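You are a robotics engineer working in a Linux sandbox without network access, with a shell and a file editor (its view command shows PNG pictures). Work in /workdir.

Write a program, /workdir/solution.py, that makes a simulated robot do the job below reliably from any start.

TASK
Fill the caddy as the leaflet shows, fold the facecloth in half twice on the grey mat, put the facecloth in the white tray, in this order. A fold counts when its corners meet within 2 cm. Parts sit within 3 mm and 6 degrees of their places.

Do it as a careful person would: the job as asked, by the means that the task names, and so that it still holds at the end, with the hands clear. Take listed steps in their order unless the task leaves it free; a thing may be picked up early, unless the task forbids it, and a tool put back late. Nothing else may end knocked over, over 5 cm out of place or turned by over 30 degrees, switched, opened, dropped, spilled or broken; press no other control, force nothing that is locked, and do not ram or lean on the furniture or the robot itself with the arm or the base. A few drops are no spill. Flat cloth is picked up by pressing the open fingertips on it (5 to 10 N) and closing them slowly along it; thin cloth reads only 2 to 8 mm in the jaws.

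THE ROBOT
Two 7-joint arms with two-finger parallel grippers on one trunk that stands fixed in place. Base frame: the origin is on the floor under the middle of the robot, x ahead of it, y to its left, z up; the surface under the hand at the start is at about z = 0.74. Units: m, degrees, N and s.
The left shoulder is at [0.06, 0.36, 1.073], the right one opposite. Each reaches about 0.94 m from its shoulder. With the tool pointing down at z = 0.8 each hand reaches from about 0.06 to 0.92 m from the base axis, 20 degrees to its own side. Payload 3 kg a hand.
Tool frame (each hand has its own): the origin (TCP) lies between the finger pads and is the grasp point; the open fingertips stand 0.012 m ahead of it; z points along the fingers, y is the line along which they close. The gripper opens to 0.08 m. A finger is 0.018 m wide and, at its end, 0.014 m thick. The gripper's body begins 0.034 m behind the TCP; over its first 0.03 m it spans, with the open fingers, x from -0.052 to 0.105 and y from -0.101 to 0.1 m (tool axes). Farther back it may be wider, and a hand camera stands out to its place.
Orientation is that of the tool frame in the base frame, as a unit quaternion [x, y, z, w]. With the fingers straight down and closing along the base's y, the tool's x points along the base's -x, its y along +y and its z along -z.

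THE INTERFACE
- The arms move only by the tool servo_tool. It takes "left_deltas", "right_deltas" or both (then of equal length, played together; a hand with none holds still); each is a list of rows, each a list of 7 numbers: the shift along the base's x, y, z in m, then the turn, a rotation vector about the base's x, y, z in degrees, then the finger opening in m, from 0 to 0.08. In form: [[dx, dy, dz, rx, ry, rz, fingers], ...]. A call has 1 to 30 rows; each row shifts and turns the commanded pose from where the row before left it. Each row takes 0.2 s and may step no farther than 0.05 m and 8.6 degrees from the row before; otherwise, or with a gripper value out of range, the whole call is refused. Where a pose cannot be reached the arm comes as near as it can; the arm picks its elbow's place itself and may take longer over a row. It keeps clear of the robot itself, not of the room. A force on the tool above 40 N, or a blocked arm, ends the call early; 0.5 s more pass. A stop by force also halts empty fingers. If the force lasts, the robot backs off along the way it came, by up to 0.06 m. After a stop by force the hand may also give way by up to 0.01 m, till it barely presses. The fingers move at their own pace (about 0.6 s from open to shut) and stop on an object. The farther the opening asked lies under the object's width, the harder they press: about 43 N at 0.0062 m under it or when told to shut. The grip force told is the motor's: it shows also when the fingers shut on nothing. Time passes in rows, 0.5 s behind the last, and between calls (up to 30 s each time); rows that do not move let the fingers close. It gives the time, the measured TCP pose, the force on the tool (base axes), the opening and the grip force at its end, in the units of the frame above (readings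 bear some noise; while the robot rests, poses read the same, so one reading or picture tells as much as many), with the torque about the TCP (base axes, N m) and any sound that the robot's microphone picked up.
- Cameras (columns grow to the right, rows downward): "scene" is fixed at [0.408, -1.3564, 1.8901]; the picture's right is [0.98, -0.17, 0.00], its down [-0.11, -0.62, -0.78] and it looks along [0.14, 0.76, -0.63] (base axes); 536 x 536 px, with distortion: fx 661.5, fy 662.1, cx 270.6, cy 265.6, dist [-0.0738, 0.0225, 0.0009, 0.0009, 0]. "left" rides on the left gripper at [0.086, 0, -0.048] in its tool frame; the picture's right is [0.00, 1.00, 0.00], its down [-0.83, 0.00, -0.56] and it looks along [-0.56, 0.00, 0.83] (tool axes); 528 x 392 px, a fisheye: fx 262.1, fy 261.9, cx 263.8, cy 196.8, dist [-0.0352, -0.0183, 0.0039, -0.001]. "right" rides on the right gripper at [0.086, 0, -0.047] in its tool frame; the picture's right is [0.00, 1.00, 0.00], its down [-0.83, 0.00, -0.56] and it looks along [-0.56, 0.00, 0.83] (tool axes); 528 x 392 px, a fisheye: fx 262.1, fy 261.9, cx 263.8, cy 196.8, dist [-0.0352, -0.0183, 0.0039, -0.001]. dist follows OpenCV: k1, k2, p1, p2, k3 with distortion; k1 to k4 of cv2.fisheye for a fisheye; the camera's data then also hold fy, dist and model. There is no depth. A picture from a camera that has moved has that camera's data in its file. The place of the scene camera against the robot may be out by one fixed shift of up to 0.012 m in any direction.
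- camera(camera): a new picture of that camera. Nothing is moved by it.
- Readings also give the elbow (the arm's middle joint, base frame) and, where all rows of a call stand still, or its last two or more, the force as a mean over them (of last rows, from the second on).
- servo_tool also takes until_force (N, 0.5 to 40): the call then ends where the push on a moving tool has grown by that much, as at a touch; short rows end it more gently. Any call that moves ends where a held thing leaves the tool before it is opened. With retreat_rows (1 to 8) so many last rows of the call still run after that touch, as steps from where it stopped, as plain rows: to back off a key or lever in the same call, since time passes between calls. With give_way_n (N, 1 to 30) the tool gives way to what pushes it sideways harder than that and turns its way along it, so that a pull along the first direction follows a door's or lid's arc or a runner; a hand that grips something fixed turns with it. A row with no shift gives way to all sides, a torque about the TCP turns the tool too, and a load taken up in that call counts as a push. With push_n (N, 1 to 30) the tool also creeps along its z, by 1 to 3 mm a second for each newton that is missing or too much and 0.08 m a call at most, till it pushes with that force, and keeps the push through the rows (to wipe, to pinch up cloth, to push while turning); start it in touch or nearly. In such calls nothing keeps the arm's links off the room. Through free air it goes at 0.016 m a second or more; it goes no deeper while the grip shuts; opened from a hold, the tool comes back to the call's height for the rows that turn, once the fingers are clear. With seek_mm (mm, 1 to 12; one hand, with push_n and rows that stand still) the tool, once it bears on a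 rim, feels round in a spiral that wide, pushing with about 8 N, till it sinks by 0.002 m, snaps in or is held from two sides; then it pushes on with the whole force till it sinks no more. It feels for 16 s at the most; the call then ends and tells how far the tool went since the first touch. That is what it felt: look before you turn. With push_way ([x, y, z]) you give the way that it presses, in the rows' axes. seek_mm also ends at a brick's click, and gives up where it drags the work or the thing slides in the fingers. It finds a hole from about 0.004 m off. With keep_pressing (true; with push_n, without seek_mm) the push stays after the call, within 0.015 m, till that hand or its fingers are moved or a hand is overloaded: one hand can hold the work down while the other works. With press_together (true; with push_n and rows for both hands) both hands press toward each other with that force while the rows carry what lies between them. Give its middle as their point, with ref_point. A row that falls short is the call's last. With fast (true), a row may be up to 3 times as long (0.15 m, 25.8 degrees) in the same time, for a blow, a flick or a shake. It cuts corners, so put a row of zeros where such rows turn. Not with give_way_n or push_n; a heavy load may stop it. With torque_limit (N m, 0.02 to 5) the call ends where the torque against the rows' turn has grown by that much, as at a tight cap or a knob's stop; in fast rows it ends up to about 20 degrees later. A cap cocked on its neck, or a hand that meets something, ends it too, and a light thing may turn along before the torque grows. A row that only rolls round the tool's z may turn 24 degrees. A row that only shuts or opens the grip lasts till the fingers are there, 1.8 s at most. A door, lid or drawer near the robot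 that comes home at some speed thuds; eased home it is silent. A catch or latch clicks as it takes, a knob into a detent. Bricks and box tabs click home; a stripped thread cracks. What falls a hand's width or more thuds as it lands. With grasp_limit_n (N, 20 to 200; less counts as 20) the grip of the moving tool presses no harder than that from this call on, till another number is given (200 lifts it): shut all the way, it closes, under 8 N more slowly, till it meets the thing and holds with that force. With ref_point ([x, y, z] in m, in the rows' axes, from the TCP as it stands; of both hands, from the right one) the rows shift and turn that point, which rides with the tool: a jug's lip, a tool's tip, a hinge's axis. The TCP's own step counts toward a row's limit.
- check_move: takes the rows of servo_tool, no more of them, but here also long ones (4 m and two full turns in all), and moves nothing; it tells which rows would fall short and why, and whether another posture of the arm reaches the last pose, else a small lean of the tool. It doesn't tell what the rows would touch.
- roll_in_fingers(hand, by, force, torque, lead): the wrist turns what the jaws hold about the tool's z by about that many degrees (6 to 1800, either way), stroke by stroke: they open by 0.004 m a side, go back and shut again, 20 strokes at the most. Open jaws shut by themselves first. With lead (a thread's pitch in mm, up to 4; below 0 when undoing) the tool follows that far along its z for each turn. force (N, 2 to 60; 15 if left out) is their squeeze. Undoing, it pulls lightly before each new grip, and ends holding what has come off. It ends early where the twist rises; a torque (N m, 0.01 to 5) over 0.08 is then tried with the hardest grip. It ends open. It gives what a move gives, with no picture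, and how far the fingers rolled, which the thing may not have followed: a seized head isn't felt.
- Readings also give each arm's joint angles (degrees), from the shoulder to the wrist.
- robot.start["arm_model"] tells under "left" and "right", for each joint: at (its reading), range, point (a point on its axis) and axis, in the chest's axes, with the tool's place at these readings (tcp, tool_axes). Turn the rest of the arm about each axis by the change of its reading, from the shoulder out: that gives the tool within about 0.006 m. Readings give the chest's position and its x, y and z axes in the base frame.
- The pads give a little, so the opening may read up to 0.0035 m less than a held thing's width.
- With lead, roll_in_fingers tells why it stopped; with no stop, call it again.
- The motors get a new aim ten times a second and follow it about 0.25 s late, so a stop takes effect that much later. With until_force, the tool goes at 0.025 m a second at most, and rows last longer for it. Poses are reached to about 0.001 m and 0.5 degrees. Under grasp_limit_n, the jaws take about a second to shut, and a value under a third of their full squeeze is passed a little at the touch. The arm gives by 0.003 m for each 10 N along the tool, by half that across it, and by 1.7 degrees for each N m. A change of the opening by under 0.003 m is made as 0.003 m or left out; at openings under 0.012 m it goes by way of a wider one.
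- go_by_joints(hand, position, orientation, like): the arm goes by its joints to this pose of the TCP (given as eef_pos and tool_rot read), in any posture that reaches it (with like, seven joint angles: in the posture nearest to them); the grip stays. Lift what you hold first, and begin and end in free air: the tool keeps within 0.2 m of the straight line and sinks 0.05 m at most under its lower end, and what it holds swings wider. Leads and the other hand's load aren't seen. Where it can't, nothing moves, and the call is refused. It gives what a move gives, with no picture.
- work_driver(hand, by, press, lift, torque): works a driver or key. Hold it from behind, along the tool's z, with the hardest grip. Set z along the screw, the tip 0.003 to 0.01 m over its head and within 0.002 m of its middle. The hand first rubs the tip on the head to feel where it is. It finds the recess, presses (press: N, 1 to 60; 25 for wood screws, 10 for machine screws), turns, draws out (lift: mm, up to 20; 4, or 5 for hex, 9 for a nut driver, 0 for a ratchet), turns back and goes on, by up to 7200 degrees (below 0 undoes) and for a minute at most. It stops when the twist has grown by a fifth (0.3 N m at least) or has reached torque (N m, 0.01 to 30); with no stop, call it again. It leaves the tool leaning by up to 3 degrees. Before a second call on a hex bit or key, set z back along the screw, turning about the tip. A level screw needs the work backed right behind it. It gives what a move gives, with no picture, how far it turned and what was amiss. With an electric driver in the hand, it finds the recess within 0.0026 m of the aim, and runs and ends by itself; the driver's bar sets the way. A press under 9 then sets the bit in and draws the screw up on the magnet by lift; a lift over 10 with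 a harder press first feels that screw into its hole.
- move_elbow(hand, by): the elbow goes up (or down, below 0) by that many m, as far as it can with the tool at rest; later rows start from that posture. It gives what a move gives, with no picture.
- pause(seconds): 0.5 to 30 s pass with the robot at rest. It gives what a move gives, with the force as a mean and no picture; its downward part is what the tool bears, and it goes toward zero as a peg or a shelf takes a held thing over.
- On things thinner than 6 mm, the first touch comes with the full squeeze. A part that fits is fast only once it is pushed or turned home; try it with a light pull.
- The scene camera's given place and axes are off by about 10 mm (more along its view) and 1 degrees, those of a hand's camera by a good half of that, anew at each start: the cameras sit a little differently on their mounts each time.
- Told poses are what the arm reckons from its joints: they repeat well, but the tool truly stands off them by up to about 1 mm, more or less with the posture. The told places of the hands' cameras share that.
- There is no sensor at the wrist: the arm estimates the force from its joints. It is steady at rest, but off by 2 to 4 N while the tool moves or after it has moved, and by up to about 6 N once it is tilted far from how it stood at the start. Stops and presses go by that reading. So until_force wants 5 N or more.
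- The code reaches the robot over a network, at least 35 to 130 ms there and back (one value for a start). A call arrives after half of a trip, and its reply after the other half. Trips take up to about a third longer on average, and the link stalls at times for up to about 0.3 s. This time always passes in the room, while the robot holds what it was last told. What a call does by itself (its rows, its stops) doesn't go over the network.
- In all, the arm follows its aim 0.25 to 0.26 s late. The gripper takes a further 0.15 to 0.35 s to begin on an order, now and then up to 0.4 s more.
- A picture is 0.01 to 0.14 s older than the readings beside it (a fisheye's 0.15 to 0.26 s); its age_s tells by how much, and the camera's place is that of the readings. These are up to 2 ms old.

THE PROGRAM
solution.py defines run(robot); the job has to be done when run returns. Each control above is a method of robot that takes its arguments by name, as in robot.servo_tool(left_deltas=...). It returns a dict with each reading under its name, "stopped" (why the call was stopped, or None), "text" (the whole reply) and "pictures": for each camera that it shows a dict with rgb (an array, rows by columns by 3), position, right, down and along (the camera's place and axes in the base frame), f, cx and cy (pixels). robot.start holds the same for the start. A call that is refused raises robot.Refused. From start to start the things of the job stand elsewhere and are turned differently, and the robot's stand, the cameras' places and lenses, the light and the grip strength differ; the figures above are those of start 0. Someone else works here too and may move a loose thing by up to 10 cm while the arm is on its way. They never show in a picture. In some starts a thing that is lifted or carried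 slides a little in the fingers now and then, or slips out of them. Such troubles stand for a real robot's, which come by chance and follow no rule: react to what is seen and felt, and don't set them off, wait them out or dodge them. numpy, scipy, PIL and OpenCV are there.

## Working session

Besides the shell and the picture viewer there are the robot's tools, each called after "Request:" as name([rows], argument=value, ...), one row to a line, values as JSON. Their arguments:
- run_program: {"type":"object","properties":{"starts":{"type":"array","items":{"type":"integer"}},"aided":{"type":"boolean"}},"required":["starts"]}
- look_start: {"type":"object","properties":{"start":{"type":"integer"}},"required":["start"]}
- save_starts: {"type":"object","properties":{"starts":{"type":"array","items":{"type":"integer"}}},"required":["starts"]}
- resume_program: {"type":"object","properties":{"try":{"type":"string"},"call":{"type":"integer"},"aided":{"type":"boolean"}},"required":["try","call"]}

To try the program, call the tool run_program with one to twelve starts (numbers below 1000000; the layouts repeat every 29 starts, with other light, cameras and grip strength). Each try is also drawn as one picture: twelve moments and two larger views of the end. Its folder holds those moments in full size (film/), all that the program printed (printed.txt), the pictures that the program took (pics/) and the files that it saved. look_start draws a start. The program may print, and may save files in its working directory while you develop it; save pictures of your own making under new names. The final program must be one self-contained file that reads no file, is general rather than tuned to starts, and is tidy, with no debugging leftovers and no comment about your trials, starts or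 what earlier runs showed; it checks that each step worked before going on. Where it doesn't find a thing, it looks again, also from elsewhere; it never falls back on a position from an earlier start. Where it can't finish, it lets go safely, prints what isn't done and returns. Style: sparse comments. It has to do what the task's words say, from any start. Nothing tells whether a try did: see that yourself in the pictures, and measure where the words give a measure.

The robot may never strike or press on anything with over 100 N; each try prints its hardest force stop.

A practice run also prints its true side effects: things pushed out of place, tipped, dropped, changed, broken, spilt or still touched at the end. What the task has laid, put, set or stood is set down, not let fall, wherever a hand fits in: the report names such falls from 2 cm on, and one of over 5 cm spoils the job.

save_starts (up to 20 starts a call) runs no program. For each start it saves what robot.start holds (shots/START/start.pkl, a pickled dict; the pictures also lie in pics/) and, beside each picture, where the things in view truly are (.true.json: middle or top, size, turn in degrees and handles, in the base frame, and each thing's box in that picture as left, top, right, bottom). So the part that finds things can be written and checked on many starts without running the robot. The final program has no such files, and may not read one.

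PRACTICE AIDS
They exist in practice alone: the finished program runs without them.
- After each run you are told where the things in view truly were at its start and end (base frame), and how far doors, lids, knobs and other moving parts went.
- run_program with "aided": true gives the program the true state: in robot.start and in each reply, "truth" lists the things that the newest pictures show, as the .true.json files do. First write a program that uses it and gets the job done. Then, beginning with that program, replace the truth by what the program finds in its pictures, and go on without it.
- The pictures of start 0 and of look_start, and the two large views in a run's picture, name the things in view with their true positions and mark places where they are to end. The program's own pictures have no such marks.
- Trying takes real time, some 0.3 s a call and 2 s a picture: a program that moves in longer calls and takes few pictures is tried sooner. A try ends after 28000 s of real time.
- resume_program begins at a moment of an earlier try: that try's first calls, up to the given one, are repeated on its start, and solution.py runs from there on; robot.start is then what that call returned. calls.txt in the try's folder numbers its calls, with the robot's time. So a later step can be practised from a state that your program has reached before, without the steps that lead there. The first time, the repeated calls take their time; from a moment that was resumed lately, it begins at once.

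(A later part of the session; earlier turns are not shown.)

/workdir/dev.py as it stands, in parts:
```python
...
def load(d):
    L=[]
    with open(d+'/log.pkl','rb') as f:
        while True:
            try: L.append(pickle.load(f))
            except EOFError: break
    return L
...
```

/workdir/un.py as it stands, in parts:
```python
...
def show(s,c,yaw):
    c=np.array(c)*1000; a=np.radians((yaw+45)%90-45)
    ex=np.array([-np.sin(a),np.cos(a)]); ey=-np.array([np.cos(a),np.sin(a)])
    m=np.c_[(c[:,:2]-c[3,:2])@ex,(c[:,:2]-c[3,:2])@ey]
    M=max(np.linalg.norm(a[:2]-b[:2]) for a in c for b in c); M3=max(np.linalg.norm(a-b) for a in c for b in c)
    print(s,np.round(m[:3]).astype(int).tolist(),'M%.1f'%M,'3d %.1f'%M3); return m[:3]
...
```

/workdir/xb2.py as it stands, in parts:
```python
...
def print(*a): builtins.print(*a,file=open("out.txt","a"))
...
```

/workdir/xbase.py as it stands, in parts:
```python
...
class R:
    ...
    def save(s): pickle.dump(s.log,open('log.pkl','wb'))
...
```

Request:
run_program(starts=[5001,5002,5003,5004,5005,5006,5007,5008,5009,5010,5011,5012], aided=false)

```text
start 5001: the program ran to its end; ended at 614 s after 291 calls; force stops 0; side effects: none; picture: runs/119_start5001/film.png
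truly, at the start (base frame, m): manicure caddy middle [0.823, 0.269, 0.752], turned -90.0 degrees; hand mist bottle middle [0.559, 0.397, 0.783], turned 90.0 degrees; cotton pad jar middle [0.659, 0.272, 0.765], turned 93.0 degrees; buffer block middle [0.598, 0.265, 0.782], turned -128.0 degrees; hand balm tub middle [0.663, 0.484, 0.766], turned -68.0 degrees; finger bowl middle [0.628, 0.37, 0.757], turned 26.0 degrees; cuticle oil dropper middle [0.721, 0.142, 0.775], turned 175.0 degrees; scrubbing brush middle [0.595, 0.159, 0.752], turned -133.0 degrees; wooden jar lid middle [0.546, -0.328, 0.753], turned 177.0 degrees; facecloth middle [0.715, -0.109, 0.744], its own corners [[0.559, 0.037, 0.743], [0.584, -0.257, 0.766], [0.859, -0.252, 0.743], [0.842, 0.048, 0.744]], 100% lying open; grey mat top [0.695, -0.06, 0.74], turned -90.0 degrees; tray top [0.712, -0.355, 0.744], turned -100.0 degrees; white tray middle [0.712, -0.355, 0.755], turned -100.0 degrees
truly, at the end (base frame, m): manicure caddy middle [0.82, 0.267, 0.752], turned -89.0 degrees; hand mist bottle middle [0.851, 0.352, 0.794], turned 88.0 degrees; cotton pad jar middle [0.85, 0.289, 0.777], turned 8.0 degrees; buffer block middle [0.852, 0.227, 0.79], turned -89.0 degrees; hand balm tub middle [0.853, 0.18, 0.778], turned -96.0 degrees; finger bowl middle [0.785, 0.342, 0.772], turned -6.0 degrees; cuticle oil dropper middle [0.784, 0.276, 0.787], turned -162.0 degrees; scrubbing brush middle [0.787, 0.204, 0.77], turned -89.0 degrees; wooden jar lid middle [0.849, 0.289, 0.808], turned -135.0 degrees; facecloth middle [0.711, -0.357, 0.756], its own corners [[0.617, -0.402, 0.753], [0.615, -0.394, 0.76], [0.628, -0.393, 0.765], [0.627, -0.397, 0.747]], 28% lying open; grey mat top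 [0.695, -0.06, 0.74], turned -90.0 degrees; tray top [0.712, -0.355, 0.744], turned -100.0 degrees; white tray middle [0.712, -0.355, 0.755], turned -100.0 degrees

start 5002: the program ran to its end; ended at 532 s after 265 calls; force stops 0; side effects: none; picture: runs/119_start5002/film.png
truly, at the start (base frame, m): manicure caddy middle [0.82, 0.175, 0.752], turned -93.0 degrees; hand mist bottle middle [0.655, 0.064, 0.783], turned -158.0 degrees; cotton pad jar middle [0.716, 0.367, 0.765], turned -76.0 degrees; buffer block middle [0.652, 0.151, 0.782], turned -165.0 degrees; hand balm tub middle [0.641, 0.231, 0.766], turned -68.0 degrees; finger bowl middle [0.56, 0.382, 0.757], turned -40.0 degrees; cuticle oil dropper middle [0.583, 0.189, 0.775], turned -34.0 degrees; scrubbing brush middle [0.574, 0.106, 0.752], turned -91.0 degrees; wooden jar lid middle [0.655, -0.453, 0.753], turned -117.0 degrees; facecloth middle [0.706, -0.186, 0.743], its own corners [[0.537, -0.055, 0.743], [0.584, -0.352, 0.743], [0.865, -0.313, 0.743], [0.818, -0.016, 0.744]], 100% lying open; grey mat top [0.695, -0.16, 0.74], turned -90.0 degrees; tray top [0.832, -0.497, 0.744], turned -96.0 degrees
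truly, at the end (base frame, m): manicure caddy middle [0.82, 0.175, 0.752], turned -93.0 degrees; hand mist bottle middle [0.856, 0.258, 0.794], turned -131.0 degrees; cotton pad jar middle [0.851, 0.196, 0.777], turned -31.0 degrees; buffer block middle [0.85, 0.133, 0.79], turned 178.0 degrees; hand balm tub middle [0.847, 0.086, 0.778], turned 6.0 degrees; finger bowl middle [0.79, 0.251, 0.772], turned -84.0 degrees; cuticle oil dropper middle [0.785, 0.187, 0.787], turned -22.0 degrees; scrubbing brush middle [0.783, 0.115, 0.77], turned -93.0 degrees; wooden jar lid middle [0.851, 0.195, 0.808], turned -55.0 degrees; facecloth middle [0.835, -0.495, 0.756], its own corners [[0.746, -0.549, 0.753], [0.745, -0.543, 0.76], [0.757, -0.542, 0.765], [0.754, -0.543, 0.747]], 27% lying open; grey mat top [0.695, -0.16, 0.74], turned -90.0 degrees; tray top [0.832, -0.497, 0.744], turned -96.0 degrees; white tray middle [0.832, -0.497, 0.755], turned -96.0 degrees

start 5003: the program ran to its end; ended at 509 s after 242 calls; force stops 0; side effects: none; picture: runs/119_start5003/film.png
truly, at the start (base frame, m): manicure caddy middle [0.793, 0.304, 0.752], turned -96.0 degrees; hand mist bottle middle [0.659, 0.256, 0.783], turned -3.0 degrees; cotton pad jar middle [0.617, 0.348, 0.765], turned -52.0 degrees; buffer block middle [0.775, 0.468, 0.782], turned 155.0 degrees; hand balm tub middle [0.713, 0.137, 0.766], turned 90.0 degrees; finger bowl middle [0.551, 0.221, 0.757], turned -64.0 degrees; cuticle oil dropper middle [0.623, 0.167, 0.775], turned -82.0 degrees; scrubbing brush middle [0.651, 0.415, 0.752], turned 179.0 degrees; wooden jar lid middle [0.612, -0.34, 0.753], turned -9.0 degrees; facecloth middle [0.72, -0.062, 0.743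], its own corners [[0.564, 0.085, 0.743], [0.583, -0.215, 0.743], [0.866, -0.204, 0.743], [0.848, 0.096, 0.744]], 100% lying open; grey mat top [0.695, -0.06, 0.74], turned -90.0 degrees; tray top [0.795, -0.416, 0.744], turned -103.0 degrees; white tray middle [0.795, -0.416, 0.755], turned -103.0 degrees
truly, at the end (base frame, m): manicure caddy middle [0.788, 0.305, 0.752], turned -94.0 degrees; hand mist bottle middle [0.827, 0.387, 0.794], turned 8.0 degrees; cotton pad jar middle [0.821, 0.325, 0.777], turned -109.0 degrees; buffer block middle [0.818, 0.262, 0.79], turned 86.0 degrees; hand balm tub middle [0.814, 0.215, 0.778], turned 132.0 degrees; finger bowl middle [0.76, 0.382, 0.772], turned -92.0 degrees; cuticle oil dropper middle [0.753, 0.318, 0.787], turned -65.0 degrees; scrubbing brush middle [0.75, 0.246, 0.77], turned 86.0 degrees; wooden jar lid middle [0.821, 0.325, 0.808], turned 46.0 degrees; facecloth middle [0.793, -0.417, 0.756], its own corners [[0.698, -0.458, 0.753], [0.698, -0.452, 0.761], [0.71, -0.453, 0.766], [0.708, -0.455, 0.747]], 28% lying open; grey mat top [0.695, -0.06, 0.74], turned -90.0 degrees; tray top [0.795, -0.416, 0.744], turned -103.0 degrees; white tray middle [0.795, -0.416, 0.755], turned -103.0 degrees

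start 5004: the program ran to its end; ended at 497 s after 234 calls; force stops 0; side effects: none; picture: runs/119_start5004/film.png
truly, at the start (base frame, m): manicure caddy middle [0.752, 0.221, 0.752], turned 92.0 degrees; hand mist bottle middle [0.841, 0.385, 0.783], turned 78.0 degrees; cotton pad jar middle [0.812, 0.491, 0.765], turned -120.0 degrees; buffer block middle [0.749, 0.4, 0.782], turned 4.0 degrees; hand balm tub middle [0.564, 0.354, 0.766], turned 49.0 degrees; finger bowl middle [0.578, 0.503, 0.757], turned -29.0 degrees; cuticle oil dropper middle [0.62, 0.294, 0.775], turned -128.0 degrees; scrubbing brush middle [0.598, 0.151, 0.752], turned 126.0 degrees; wooden jar lid middle [0.593, -0.416, 0.753], turned -78.0 degrees; facecloth middle [0.707, -0.082, 0.743], its own corners [[0.543, 0.056, 0.743], [0.579, -0.243, 0.743], [0.861, -0.215, 0.743], [0.826, 0.083, 0.744]], 100% lying open; grey mat top [0.695, -0.06, 0.74], turned -90.0 degrees; tray top [0.788, -0.383, 0.744], turned -72.0 degrees; white tray middle [0.788, -0.383, 0.755], turned -72.0 degrees
truly, at the end (base frame, m): manicure caddy middle [0.752, 0.221, 0.752], turned 92.0 degrees; hand mist bottle middle [0.724, 0.136, 0.794], turned 59.0 degrees; cotton pad jar middle [0.723, 0.198, 0.777], turned -82.0 degrees; buffer block middle [0.719, 0.26, 0.79], turned -87.0 degrees; hand balm tub middle [0.716, 0.308, 0.778], turned 68.0 degrees; finger bowl middle [0.79, 0.147, 0.772], turned -83.0 degrees; cuticle oil dropper middle [0.789, 0.213, 0.787], turned -117.0 degrees; scrubbing brush middle [0.783, 0.284, 0.77], turned -87.0 degrees; wooden jar lid middle [0.723, 0.198, 0.808], turned -15.0 degrees; facecloth middle [0.79, -0.387, 0.756], its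 own corners [[0.727, -0.469, 0.753], [0.723, -0.465, 0.76], [0.734, -0.457, 0.766], [0.733, -0.46, 0.747]], 27% lying open; grey mat top [0.695, -0.06, 0.74], turned -90.0 degrees; tray top [0.788, -0.383, 0.744], turned -72.0 degrees; white tray middle [0.788, -0.383, 0.755], turned -72.0 degrees

start 5005: the program ran to its end; ended at 603 s after 291 calls; force stops 0; side effects: none; picture: runs/119_start5005/film.png
truly, at the start (base frame, m): manicure caddy middle [0.835, 0.34, 0.752], turned -87.0 degrees; hand mist bottle middle [0.665, 0.371, 0.783], turned -71.0 degrees; cotton pad jar middle [0.675, 0.274, 0.765], turned -107.0 degrees; buffer block middle [0.804, 0.542, 0.782], turned 50.0 degrees; hand balm tub middle [0.689, 0.184, 0.766], turned -1.0 degrees; finger bowl middle [0.66, 0.518, 0.757], turned 9.0 degrees; cuticle oil dropper middle [0.766, 0.18, 0.775], turned -162.0 degrees; scrubbing brush middle [0.608, 0.403, 0.752], turned 86.0 degrees; wooden jar lid middle [0.663, -0.336, 0.753], turned -51.0 degrees; facecloth middle [0.773, -0.036, 0.743], its own corners [[0.626, 0.12, 0.743], [0.626, -0.181, 0.743], [0.91, -0.187, 0.743], [0.91, 0.114, 0.744]], 100% lying open; grey mat top [0.745, -0.01, 0.74], turned -90.0 degrees; tray top [0.857, -0.311, 0.744], turned -95.0 degrees
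truly, at the end (base frame, m): manicure caddy middle [0.835, 0.34, 0.752], turned -87.0 degrees; hand mist bottle middle [0.863, 0.427, 0.794], turned -66.0 degrees; cotton pad jar middle [0.864, 0.365, 0.777], turned -33.0 degrees; buffer block middle [0.87, 0.302, 0.79], turned 94.0 degrees; hand balm tub middle [0.871, 0.255, 0.778], turned 9.0 degrees; finger bowl middle [0.798, 0.413, 0.772], turned -33.0 degrees; cuticle oil dropper middle [0.799, 0.349, 0.787], turned -144.0 degrees; scrubbing brush middle [0.804, 0.277, 0.77], turned 93.0 degrees; wooden jar lid middle [0.865, 0.364, 0.808], turned 7.0 degrees; facecloth middle [0.857, -0.314, 0.757], its own corners [[0.768, -0.366, 0.753], [0.763, -0.357, 0.761], [0.776, -0.359, 0.765], [0.777, -0.361, 0.747]], 28% lying open; grey mat top [0.745, -0.01, 0.74], turned -90.0 degrees; tray top [0.857, -0.311, 0.744], turned -95.0 degrees; white tray middle [0.857, -0.311, 0.755], turned -95.0 degrees

start 5006: the program ran to its end; ended at 668 s after 338 calls; force stops 0; side effects: none; picture: runs/119_start5006/film.png
truly, at the start (base frame, m): manicure caddy middle [0.788, 0.153, 0.752], turned -87.0 degrees; hand mist bottle middle [0.648, 0.266, 0.783], turned -120.0 degrees; cotton pad jar middle [0.657, 0.395, 0.765], turned 55.0 degrees; buffer block middle [0.653, 0.119, 0.782], turned 123.0 degrees; hand balm tub middle [0.675, 0.041, 0.766], turned -10.0 degrees; finger bowl middle [0.549, 0.261, 0.757], turned -154.0 degrees; cuticle oil dropper middle [0.732, 0.351, 0.775], turned -140.0 degrees; scrubbing brush middle [0.556, 0.084, 0.752], turned -106.0 degrees; wooden jar lid middle [0.558, -0.471, 0.753], turned -37.0 degrees; facecloth middle [0.729, -0.173,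 0.743], its own corners [[0.575, -0.024, 0.743], [0.59, -0.325, 0.743], [0.873, -0.317, 0.743], [0.858, -0.016, 0.744]], 100% lying open; grey mat top [0.695, -0.16, 0.74], turned -90.0 degrees; tray top [0.729, -0.461, 0.744], turned -97.0 degrees; white tray middle [0.729, -0.461, 0.755], turned -97.0 degrees
truly, at the end (base frame, m): manicure caddy middle [0.781, 0.155, 0.752], turned -84.0 degrees; hand mist bottle middle [0.806, 0.242, 0.794], turned -118.0 degrees; cotton pad jar middle [0.809, 0.179, 0.777], turned 95.0 degrees; buffer block middle [0.818, 0.118, 0.79], turned -174.0 degrees; hand balm tub middle [0.822, 0.071, 0.778], turned 13.0 degrees; finger bowl middle [0.741, 0.227, 0.772], turned -174.0 degrees; cuticle oil dropper middle [0.745, 0.162, 0.787], turned -135.0 degrees; scrubbing brush middle [0.754, 0.09, 0.77], turned -84.0 degrees; wooden jar lid middle [0.808, 0.179, 0.808], turned 41.0 degrees; facecloth middle [0.73, -0.461, 0.757], its own corners [[0.64, -0.511, 0.753], [0.637, -0.502, 0.761], [0.65, -0.501, 0.765], [0.65, -0.507, 0.747]], 27% lying open; grey mat top [0.695, -0.16, 0.74], turned -90.0 degrees; tray top [0.729, -0.461, 0.744], turned -97.0 degrees; white tray middle [0.729, -0.461, 0.755], turned -97.0 degrees

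start 5007: the program ran to its end; ended at 515 s after 244 calls; force stops 0; side effects: none; picture: runs/119_start5007/film.png
truly, at the start (base frame, m): manicure caddy middle [0.801, 0.151, 0.752], turned -94.0 degrees; hand mist bottle middle [0.829, 0.358, 0.783], turned 142.0 degrees; cotton pad jar middle [0.59, 0.208, 0.765], turned -98.0 degrees; buffer block middle [0.675, 0.191, 0.782], turned -67.0 degrees; hand balm tub middle [0.643, 0.285, 0.766], turned -86.0 degrees; finger bowl middle [0.515, 0.296, 0.757], turned 120.0 degrees; cuticle oil dropper middle [0.714, 0.328, 0.775], turned 121.0 degrees; scrubbing brush middle [0.621, 0.051, 0.752], turned -73.0 degrees; wooden jar lid middle [0.615, -0.397, 0.753], turned 50.0 degrees; facecloth middle [0.713, -0.152, 0.743], its own corners [[0.592, 0.024, 0.743], [0.547, -0.273, 0.743], [0.826, -0.321, 0.743], [0.87, -0.023, 0.744]], 100% lying open; grey mat top [0.695, -0.16, 0.74], turned -90.0 degrees; tray top [0.792, -0.474, 0.744], turned -102.0 degrees
truly, at the end (base frame, m): manicure caddy middle [0.798, 0.149, 0.752], turned -96.0 degrees; hand mist bottle middle [0.838, 0.231, 0.794], turned 132.0 degrees; cotton pad jar middle [0.83, 0.169, 0.777], turned -57.0 degrees; buffer block middle [0.826, 0.107, 0.79], turned -96.0 degrees; hand balm tub middle [0.822, 0.058, 0.778], turned -90.0 degrees; finger bowl middle [0.773, 0.227, 0.772], turned 85.0 degrees; cuticle oil dropper middle [0.763, 0.163, 0.787], turned 115.0 degrees; scrubbing brush middle [0.758, 0.09, 0.77], turned -96.0 degrees; wooden jar lid middle [0.83, 0.169, 0.808], turned 101.0 degrees; facecloth middle [0.792, -0.475, 0.756], its own corners [[0.697, -0.518, 0.753], [0.696, -0.512, 0.761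], [0.708, -0.51, 0.765], [0.707, -0.514, 0.747]], 28% lying open; grey mat top [0.695, -0.16, 0.74], turned -90.0 degrees; tray top [0.792, -0.474, 0.744], turned -102.0 degrees; white tray middle [0.792, -0.474, 0.755], turned -102.0 degrees

start 5008: the program ran to its end; ended at 483 s after 231 calls; force stops 0; side effects: none; picture: runs/119_start5008/film.png
truly, at the start (base frame, m): manicure caddy middle [0.846, 0.371, 0.752], turned 89.0 degrees; hand mist bottle middle [0.745, 0.457, 0.783], turned -81.0 degrees; cotton pad jar middle [0.789, 0.578, 0.765], turned 2.0 degrees; buffer block middle [0.651, 0.233, 0.782], turned -4.0 degrees; hand balm tub middle [0.715, 0.239, 0.766], turned -69.0 degrees; finger bowl middle [0.62, 0.525, 0.757], turned 3.0 degrees; cuticle oil dropper middle [0.676, 0.429, 0.775], turned 143.0 degrees; scrubbing brush middle [0.673, 0.369, 0.752], turned 167.0 degrees; wooden jar lid middle [0.614, -0.297, 0.753], turned -117.0 degrees; facecloth middle [0.769, 0.021, 0.743], its own corners [[0.63, 0.184, 0.743], [0.615, -0.117, 0.743], [0.898, -0.136, 0.743], [0.913, 0.164, 0.744]], 100% lying open; grey mat top [0.745, 0.04, 0.74], turned -90.0 degrees; tray top [0.787, -0.31, 0.744], turned -93.0 degrees; white tray middle [0.787, -0.31, 0.755], turned -93.0 degrees
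truly, at the end (base frame, m): manicure caddy middle [0.81, 0.371, 0.752], turned 87.0 degrees; hand mist bottle middle [0.773, 0.288, 0.794], turned -98.0 degrees; cotton pad jar middle [0.778, 0.351, 0.777], turned 34.0 degrees; buffer block middle [0.78, 0.413, 0.79], turned 87.0 degrees; hand balm tub middle [0.783, 0.461, 0.778], turned -100.0 degrees; finger bowl middle [0.84, 0.294, 0.772], turned -51.0 degrees; cuticle oil dropper middle [0.845, 0.359, 0.787], turned 134.0 degrees; scrubbing brush middle [0.847, 0.431, 0.77], turned -93.0 degrees; wooden jar lid middle [0.779, 0.351, 0.808], turned -64.0 degrees; facecloth middle [0.787, -0.315, 0.756], its own corners [[0.7, -0.374, 0.753], [0.698, -0.365, 0.761], [0.711, -0.365, 0.766], [0.709, -0.366, 0.747]], 28% lying open; grey mat top [0.745, 0.04, 0.74], turned -90.0 degrees; tray top [0.787, -0.31, 0.744], turned -93.0 degrees; white tray middle [0.787, -0.31, 0.755], turned -93.0 degrees

start 5009: the program ran to its end; ended at 517 s after 236 calls; force stops 0; side effects: none; picture: runs/119_start5009/film.png
truly, at the start (base frame, m): manicure caddy middle [0.806, 0.32, 0.752], turned -99.0 degrees; hand mist bottle middle [0.563, 0.36, 0.783], turned 103.0 degrees; cotton pad jar middle [0.687, 0.5, 0.765], turned -40.0 degrees; buffer block middle [0.649, 0.417, 0.782], turned -33.0 degrees; hand balm tub middle [0.652, 0.201, 0.766], turned 165.0 degrees; finger bowl middle [0.56, 0.437, 0.757], turned 159.0 degrees; cuticle oil dropper middle [0.667, 0.256, 0.775], turned 149.0 degrees; scrubbing brush middle [0.666, 0.36, 0.752], turned 4.0 degrees; wooden jar lid middle [0.56, -0.293, 0.753], turned 117.0 degrees; facecloth middle [0.706, 0.012, 0.743], its own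 corners [[0.557, 0.166, 0.743], [0.561, -0.135, 0.743], [0.845, -0.137, 0.743], [0.841, 0.164, 0.744]], 100% lying open; grey mat top [0.695, -0.01, 0.74], turned -90.0 degrees; tray top [0.741, -0.296, 0.744], turned -89.0 degrees; white tray middle [0.741, -0.296, 0.755], turned -89.0 degrees
truly, at the end (base frame, m): manicure caddy middle [0.793, 0.326, 0.752], turned -102.0 degrees; cotton pad jar middle [0.826, 0.341, 0.777], turned -23.0 degrees; buffer block middle [0.816, 0.28, 0.79], turned -102.0 degrees; hand balm tub middle [0.806, 0.234, 0.778], turned -133.0 degrees; finger bowl middle [0.776, 0.406, 0.772], turned 98.0 degrees; cuticle oil dropper middle [0.76, 0.343, 0.787], turned 147.0 degrees; scrubbing brush middle [0.746, 0.272, 0.77], turned 78.0 degrees; wooden jar lid middle [0.826, 0.34, 0.808], turned 152.0 degrees; facecloth middle [0.742, -0.301, 0.758], its own corners [[0.658, -0.358, 0.752], [0.656, -0.351, 0.761], [0.67, -0.352, 0.764], [0.666, -0.348, 0.747]], 27% lying open; grey mat top [0.695, -0.01, 0.74], turned -90.0 degrees; tray top [0.741, -0.296, 0.744], turned -89.0 degrees; white tray middle [0.741, -0.296, 0.755], turned -89.0 degrees

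start 5010: the program ran to its end; ended at 481 s after 231 calls; force stops 0; side effects: none; picture: runs/119_start5010/film.png
truly, at the start (base frame, m): manicure caddy middle [0.803, 0.282, 0.752], turned -98.0 degrees; hand mist bottle middle [0.568, 0.454, 0.783], turned 142.0 degrees; cotton pad jar middle [0.655, 0.304, 0.765], turned -156.0 degrees; buffer block middle [0.655, 0.514, 0.782], turned -157.0 degrees; hand balm tub middle [0.666, 0.158, 0.766], turned -46.0 degrees; finger bowl middle [0.646, 0.396, 0.757], turned 168.0 degrees; cuticle oil dropper middle [0.577, 0.355, 0.775], turned -82.0 degrees; scrubbing brush middle [0.562, 0.15, 0.752], turned 62.0 degrees; wooden jar lid middle [0.593, -0.258, 0.753], turned 34.0 degrees; facecloth middle [0.671, -0.061, 0.743], its own corners [[0.518, 0.089, 0.743], [0.531, -0.212, 0.743], [0.815, -0.205, 0.743], [0.801, 0.095, 0.744]], 100% lying open; grey mat top [0.695, -0.06, 0.74], turned -90.0 degrees; tray top [0.832, -0.376, 0.744], turned -127.0 degrees; white tray middle [0.832, -0.376, 0.755], turned -127.0 degrees
truly, at the end (base frame, m): manicure caddy middle [0.803, 0.282, 0.752], turned -98.0 degrees; cotton pad jar middle [0.836, 0.3, 0.777], turned -56.0 degrees; buffer block middle [0.829, 0.238, 0.79], turned 82.0 degrees; hand balm tub middle [0.823, 0.19, 0.778], turned -45.0 degrees; finger bowl middle [0.779, 0.36, 0.772], turned 119.0 degrees; cuticle oil dropper middle [0.769, 0.297, 0.787], turned -92.0 degrees; scrubbing brush middle [0.761, 0.225, 0.77], turned 83.0 degrees; wooden jar lid middle [0.837, 0.3, 0.808], turned 88.0 degrees; facecloth middle [0.828, -0.375, 0.756], its own corners [[0.724, -0.376, 0.753], [0.727, -0.37, 0.761], [0.74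, -0.374, 0.765], [0.735, -0.379, 0.747]], 28% lying open; grey mat top [0.695, -0.06, 0.74], turned -90.0 degrees; tray top [0.832, -0.376, 0.744], turned -127.0 degrees; white tray middle [0.832, -0.376, 0.755], turned -127.0 degrees

start 5011: the program ran to its end; ended at 477 s after 235 calls; force stops 0; side effects: none; picture: runs/119_start5011/film.png
truly, at the start (base frame, m): manicure caddy middle [0.792, 0.383, 0.752], turned -93.0 degrees; hand mist bottle middle [0.63, 0.521, 0.783], turned 171.0 degrees; cotton pad jar middle [0.652, 0.334, 0.765], turned -125.0 degrees; buffer block middle [0.659, 0.246, 0.782], turned -154.0 degrees; hand balm tub middle [0.665, 0.435, 0.766], turned 70.0 degrees; finger bowl middle [0.722, 0.555, 0.757], turned -92.0 degrees; cuticle oil dropper middle [0.56, 0.239, 0.775], turned 11.0 degrees; scrubbing brush middle [0.565, 0.346, 0.752], turned 65.0 degrees; wooden jar lid middle [0.611, -0.345, 0.753], turned -136.0 degrees; facecloth middle [0.733, 0.01, 0.743], its own corners [[0.574, 0.154, 0.743], [0.599, -0.146, 0.743], [0.882, -0.129, 0.743], [0.857, 0.171, 0.744]], 100% lying open; grey mat top [0.695, 0.04, 0.74], turned -90.0 degrees; tray top [0.809, -0.289, 0.744], turned -118.0 degrees; white tray middle [0.809, -0.289, 0.755], turned -118.0 degrees
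truly, at the end (base frame, m): manicure caddy middle [0.792, 0.384, 0.752], turned -93.0 degrees; hand mist bottle middle [0.829, 0.468, 0.794], turned 161.0 degrees; cotton pad jar middle [0.824, 0.404, 0.777], turned -135.0 degrees; buffer block middle [0.821, 0.342, 0.79], turned 86.0 degrees; hand balm tub middle [0.819, 0.295, 0.778], turned 59.0 degrees; finger bowl middle [0.763, 0.461, 0.772], turned -98.0 degrees; cuticle oil dropper middle [0.757, 0.396, 0.787], turned 24.0 degrees; scrubbing brush middle [0.754, 0.325, 0.77], turned 87.0 degrees; wooden jar lid middle [0.823, 0.405, 0.808], turned -86.0 degrees; facecloth middle [0.81, -0.292, 0.76], its own corners [[0.711, -0.303, 0.752], [0.708, -0.297, 0.76], [0.72, -0.303, 0.765], [0.723, -0.295, 0.747]], 28% lying open; grey mat top [0.695, 0.04, 0.74], turned -90.0 degrees; tray top [0.809, -0.289, 0.744], turned -118.0 degrees; white tray middle [0.809, -0.289, 0.755], turned -118.0 degrees

start 5012: the program ran to its end; ended at 513 s after 244 calls; force stops 0; side effects: none; picture: runs/119_start5012/film.png
truly, at the start (base frame, m): manicure caddy middle [0.789, 0.262, 0.752], turned -85.0 degrees; hand mist bottle middle [0.596, 0.359, 0.783], turned -112.0 degrees; cotton pad jar middle [0.663, 0.27, 0.765], turned -13.0 degrees; buffer block middle [0.675, 0.187, 0.782], turned -11.0 degrees; hand balm tub middle [0.564, 0.215, 0.766], turned -46.0 degrees; finger bowl middle [0.746, 0.45, 0.757], turned -36.0 degrees; cuticle oil dropper middle [0.542, 0.35, 0.775], turned -130.0 degrees; scrubbing brush middle [0.635, 0.107, 0.752], turned 130.0 degrees; wooden jar lid middle [0.54, -0.427, 0.753], turned -79.0 degrees; facecloth middle [0.716, -0.131, 0.743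], its own corners [[0.558, 0.013, 0.743], [0.581, -0.287, 0.743], [0.864, -0.271, 0.743], [0.841, 0.029, 0.744]], 100% lying open; grey mat top [0.695, -0.11, 0.74], turned -90.0 degrees; tray top [0.709, -0.396, 0.744], turned -90.0 degrees; white tray middle [0.709, -0.396, 0.755], turned -90.0 degrees
truly, at the end (base frame, m): manicure caddy middle [0.787, 0.259, 0.752], turned -84.0 degrees; hand mist bottle middle [0.809, 0.347, 0.794], turned -116.0 degrees; cotton pad jar middle [0.814, 0.284, 0.777], turned -24.0 degrees; buffer block middle [0.824, 0.222, 0.79], turned -84.0 degrees; hand balm tub middle [0.829, 0.175, 0.778], turned -45.0 degrees; finger bowl middle [0.745, 0.33, 0.772], turned -41.0 degrees; cuticle oil dropper middle [0.75, 0.264, 0.787], turned -124.0 degrees; scrubbing brush middle [0.76, 0.194, 0.77], turned 97.0 degrees; wooden jar lid middle [0.814, 0.284, 0.808], turned -6.0 degrees; facecloth middle [0.708, -0.399, 0.756], its own corners [[0.623, -0.458, 0.753], [0.622, -0.452, 0.761], [0.633, -0.45, 0.765], [0.631, -0.452, 0.747]], 27% lying open; grey mat top [0.695, -0.11, 0.74], turned -90.0 degrees; tray top [0.709, -0.396, 0.744], turned -90.0 degrees; white tray middle [0.709, -0.396, 0.755], turned -90.0 degrees
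```

```bash
cd /workdir && cat > u119.py <<'E'
from un import show
import numpy as np
D={5001:([[0.617, -0.402, 0.753], [0.615, -0.394, 0.76], [0.628, -0.393, 0.765], [0.627, -0.397, 0.747]],-100),
5002:([[0.746, -0.549, 0.753], [0.745, -0.543, 0.76], [0.757, -0.542, 0.765], [0.754, -0.543, 0.747]],-96),
5003:([[0.698, -0.458, 0.753], [0.698, -0.452, 0.761], [0.71, -0.453, 0.766], [0.708, -0.455, 0.747]],-103),
5004:([[0.727, -0.469, 0.753], [0.723, -0.465, 0.76], [0.734, -0.457, 0.766], [0.733, -0.46, 0.747]],-72),
5005:([[0.768, -0.366, 0.753], [0.763, -0.357, 0.761], [0.776, -0.359, 0.765], [0.777, -0.361, 0.747]],-95),
5006:([[0.64, -0.511, 0.753], [0.637, -0.502, 0.761], [0.65, -0.501, 0.765], [0.65, -0.507, 0.747]],-97),
5007:([[0.697, -0.518, 0.753], [0.696, -0.512, 0.761], [0.708, -0.51, 0.765], [0.707, -0.514, 0.747]],-102),
5008:([[0.7, -0.374, 0.753], [0.698, -0.365, 0.761], [0.711, -0.365, 0.766], [0.709, -0.366, 0.747]],-93),
5009:([[0.658, -0.358, 0.752], [0.656, -0.351, 0.761], [0.67, -0.352, 0.764], [0.666, -0.348, 0.747]],-89),
5010:([[0.724, -0.376, 0.753], [0.727, -0.37, 0.761], [0.74, -0.374, 0.765], [0.735, -0.379, 0.747]],-127),
5011:([[0.711, -0.303, 0.752], [0.708, -0.297, 0.76], [0.72, -0.303, 0.765], [0.723, -0.295, 0.747]],-118),
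5012:([[0.623, -0.458, 0.753], [0.622, -0.452, 0.761], [0.633, -0.45, 0.765], [0.631, -0.452, 0.747]],-90)}
m=np.array([show(s,*v) for s,v in D.items()]); print(m.mean(0).round(1),m.std(0).round(1))
# seating: parts in the caddy's frame
C={5001:((.82,.267,-89),[(.851,.352),(.85,.289),(.852,.227),(.853,.18),(.785,.342),(.784,.276),(.787,.204),(.849,.289)]),
5002:((.82,.175,-93),[(.856,.258),(.851,.196),(.85,.133),(.847,.086),(.79,.251),(.785,.187),(.783,.115),(.851,.195)]),
5003:((.788,.305,-94),[(.827,.387),(.821,.325),(.818,.262),(.814,.215),(.76,.382),(.753,.318),(.75,.246),(.821,.325)]),
5004:((.752,.221,92),[(.724,.136),(.723,.198),(.719,.26),(.716,.308),(.79,.147),(.789,.213),(.783,.284),(.723,.198)]),
5005:((.835,.34,-87),[(.863,.427),(.864,.365),(.87,.302),(.871,.255),(.798,.413),(.799,.349),(.804,.277),(.865,.364)]),
5006:((.781,.155,-84),[(.806,.242),(.809,.179),(.818,.118),(.822,.071),(.741,.227),(.745,.162),(.754,.09),(.808,.179)]),
5007:((.798,.149,-96),[(.838,.231),(.83,.169),(.826,.107),(.822,.058),(.773,.227),(.763,.163),(.758,.09),(.83,.169)]),
5008:((.81,.371,87),[(.773,.288),(.778,.351),(.78,.413),(.783,.461),(.84,.294),(.845,.359),(.847,.431),(.779,.351)]),
5009:((.793,.326,-102),[(np.nan,np.nan),(.826,.341),(.816,.28),(.806,.234),(.776,.406),(.76,.343),(.746,.272),(.826,.34)]),
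5010:((.803,.282,-98),[(np.nan,np.nan),(.836,.3),(.829,.238),(.823,.19),(.779,.36),(.769,.297),(.761,.225),(.837,.3)]),
5011:((.792,.384,-93),[(.829,.468),(.824,.404),(.821,.342),(.819,.295),(.763,.461),(.757,.396),(.754,.325),(.823,.405)]),
5012:((.787,.259,-84),[(.809,.347),(.814,.284),(.824,.222),(.829,.175),(.745,.33),(.75,.264),(.76,.194),(.814,.284)])}
L=[]
for s,((x,y,a),P) in C.items():
    a=np.radians(a); R=np.array([[np.cos(a),np.sin(a)],[-np.sin(a),np.cos(a)]]); L.append((np.array(P)-(x,y))@R.T*1000)
L=np.array(L); med=np.nanmedian(L,0); print(med.round(1)); print(np.linalg.norm(L-med,axis=2).round(1))
E
python3 u119.py; cat runs/119_start50*/printed.txt; ls runs/119_start5009 runs/119_start5009/film; ls runs/119_start5009/pics | tail -5
```

```text
5001 [[-7, 9], [1, 12], [4, 0]] M14.2 3d 18.6
5002 [[-7, 7], [-1, 9], [1, -3]] M13.0 3d 18.3
5003 [[-5, 9], [1, 10], [2, -1]] M13.0 3d 19.2
5004 [[-7, 8], [-2, 11], [3, -2]] M13.9 3d 19.3
5005 [[-6, 9], [3, 14], [2, 1]] M14.6 3d 20.2
5006 [[-5, 9], [3, 14], [6, 1]] M14.1 3d 19.7
5007 [[-6, 9], [0, 11], [4, 0]] M13.6 3d 18.5
5008 [[-8, 9], [0, 11], [1, -2]] M14.2 3d 19.3
5009 [[-10, 8], [-3, 10], [-4, -4]] M14.0 3d 18.0
5010 [[-4, 11], [2, 12], [7, -1]] M16.1 3d 20.1
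5011 [[-13, 7], [-9, 12], [-8, -1]] M15.1 3d 19.9
5012 [[-6, 8], [0, 9], [2, -2]] M12.8 3d 18.2
[[-7.   8.6]
 [-0.3 11.3]
 [ 1.7 -1.2]] [[2.3 0.9]
 [3.1 1.6]
 [4.  1.4]]
[[-84.8  32.5]
 [-22.   30.2]
 [ 40.4  32.2]
 [ 87.9  31.9]
 [-75.  -33.5]
 [-10.2 -35.8]
 [ 61.9 -33.8]
 [-22.   29.8]]
[[0.4 0.6 0.9 0.5 0.6 0.5 0.6 0.7]
 [0.9 0.7 0.  0.5 0.8 0.2 0.  0.4]
 [0.7 1.3 0.9 0.3 0.2 0.4 0.3 1.7]
 [1.8 0.4 0.6 1.1 1.9 1.3 0.6 0. ]
 [0.6 1.4 1.  1.2 0.4 0.8 0.7 1.4]
 [1.7 1.1 0.8 0.1 1.5 0.9 0.2 1.1]
 [1.6 1.3 1.5 1.5 0.5 0.5 1.  1.2]
 [0.1 0.8 0.  0.6 0.6 0.2 0.  0.4]
 [nan 1.2 0.2 0.6 0.4 0.4 1.2 1.5]
 [nan 0.4 0.5 0.8 1.6 0.  0.5 1.5]
 [1.  0.8 1.  0.5 0.6 0.2 1.4 0.6]
 [1.5 0.8 0.8 1.1 0.9 1.4 0.2 0.4]]
runs/119_start5009:
calls.txt
film
film.png
pics
printed.txt
solution.py

runs/119_start5009/film:
00_0s.png
01_32s.png
02_55s.png
03_81s.png
04_106s.png
05_143s.png
06_184s.png
07_230s.png
08_286s.png
09_355s.png
10_420s.png
11_517s.png
266_right.png
273_right.json
273_right.png
275_right.json
275_right.png
```

View /workdir/runs/119_start5009/film.png

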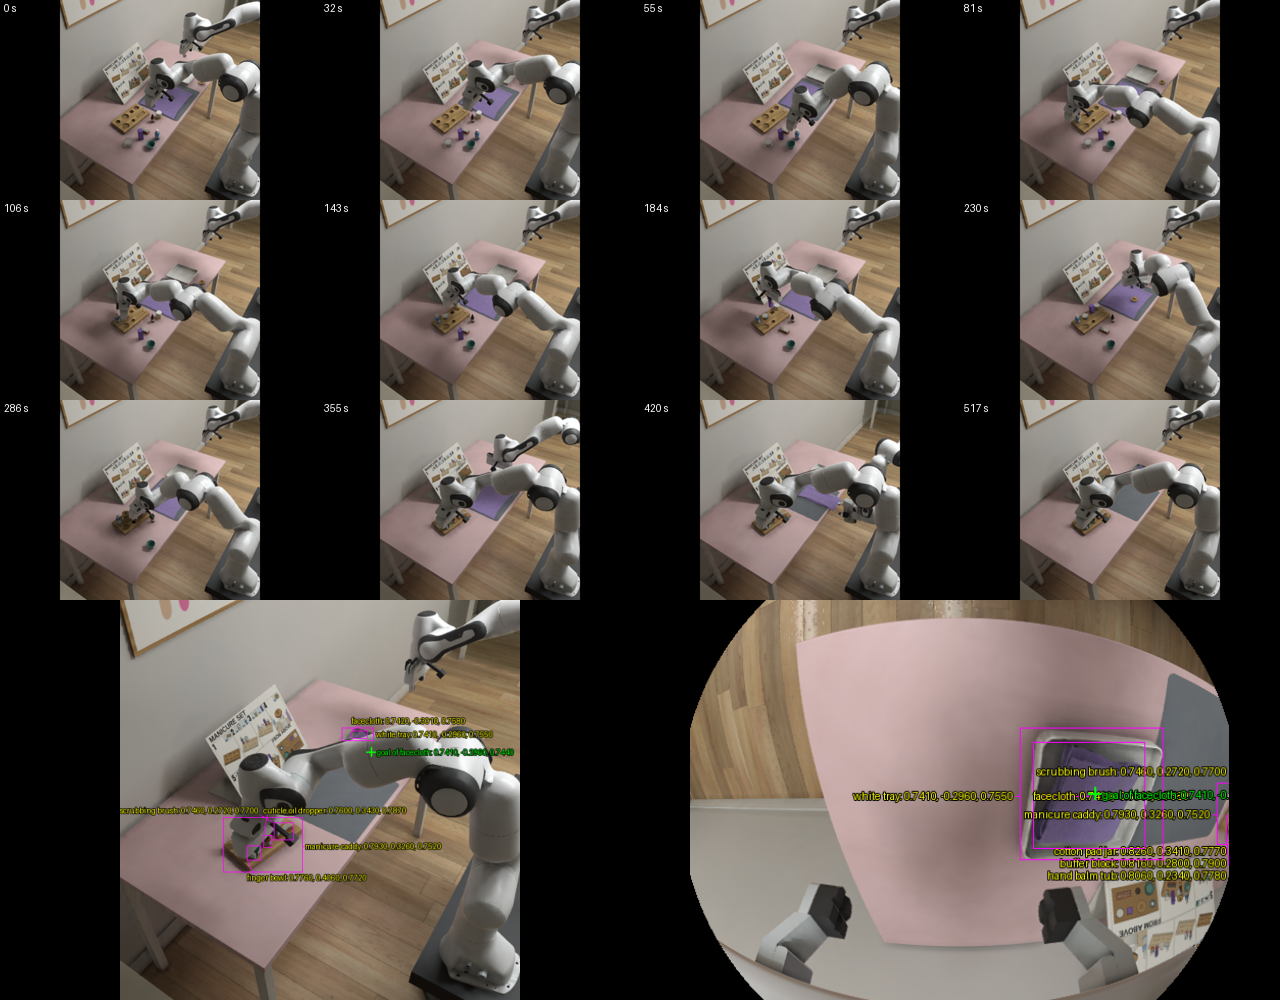

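```bash
cd /workdir && python3 - <<'E'
import glob,json,numpy as np
from PIL import Image
rows=[]
for s,c in ((5009,(.793,.326)),(5010,(.803,.282))):
    fs=sorted(glob.glob(f'runs/119_start{s}/pics/*_left.png'))
    keep=[]
    for f in fs:
        j=json.load(open(f[:-3]+'json')); p=np.array(j['position']); a=np.array(j['along'])
        hit=p+a*(0.77-p[2])/a[2]
        if np.linalg.norm(hit[:2]-c)<0.13: keep.append(f)
    print(keep[-4:], fs[-3:])
    rows.append(np.hstack([np.array(Image.open(f).convert('RGB')) for f in keep[-3:]]))
Image.fromarray(np.vstack(rows)).save('chk119.png')
E
```

```text
['runs/119_start5009/pics/177_left.png', 'runs/119_start5009/pics/183_left.png', 'runs/119_start5009/pics/194_left.png', 'runs/119_start5009/pics/199_left.png'] ['runs/119_start5009/pics/194_left.png', 'runs/119_start5009/pics/199_left.png', 'runs/119_start5009/pics/207_left.png']
['runs/119_start5010/pics/171_left.png', 'runs/119_start5010/pics/177_left.png', 'runs/119_start5010/pics/188_left.png', 'runs/119_start5010/pics/194_left.png'] ['runs/119_start5010/pics/188_left.png', 'runs/119_start5010/pics/194_left.png', 'runs/119_start5010/pics/202_left.png']
```

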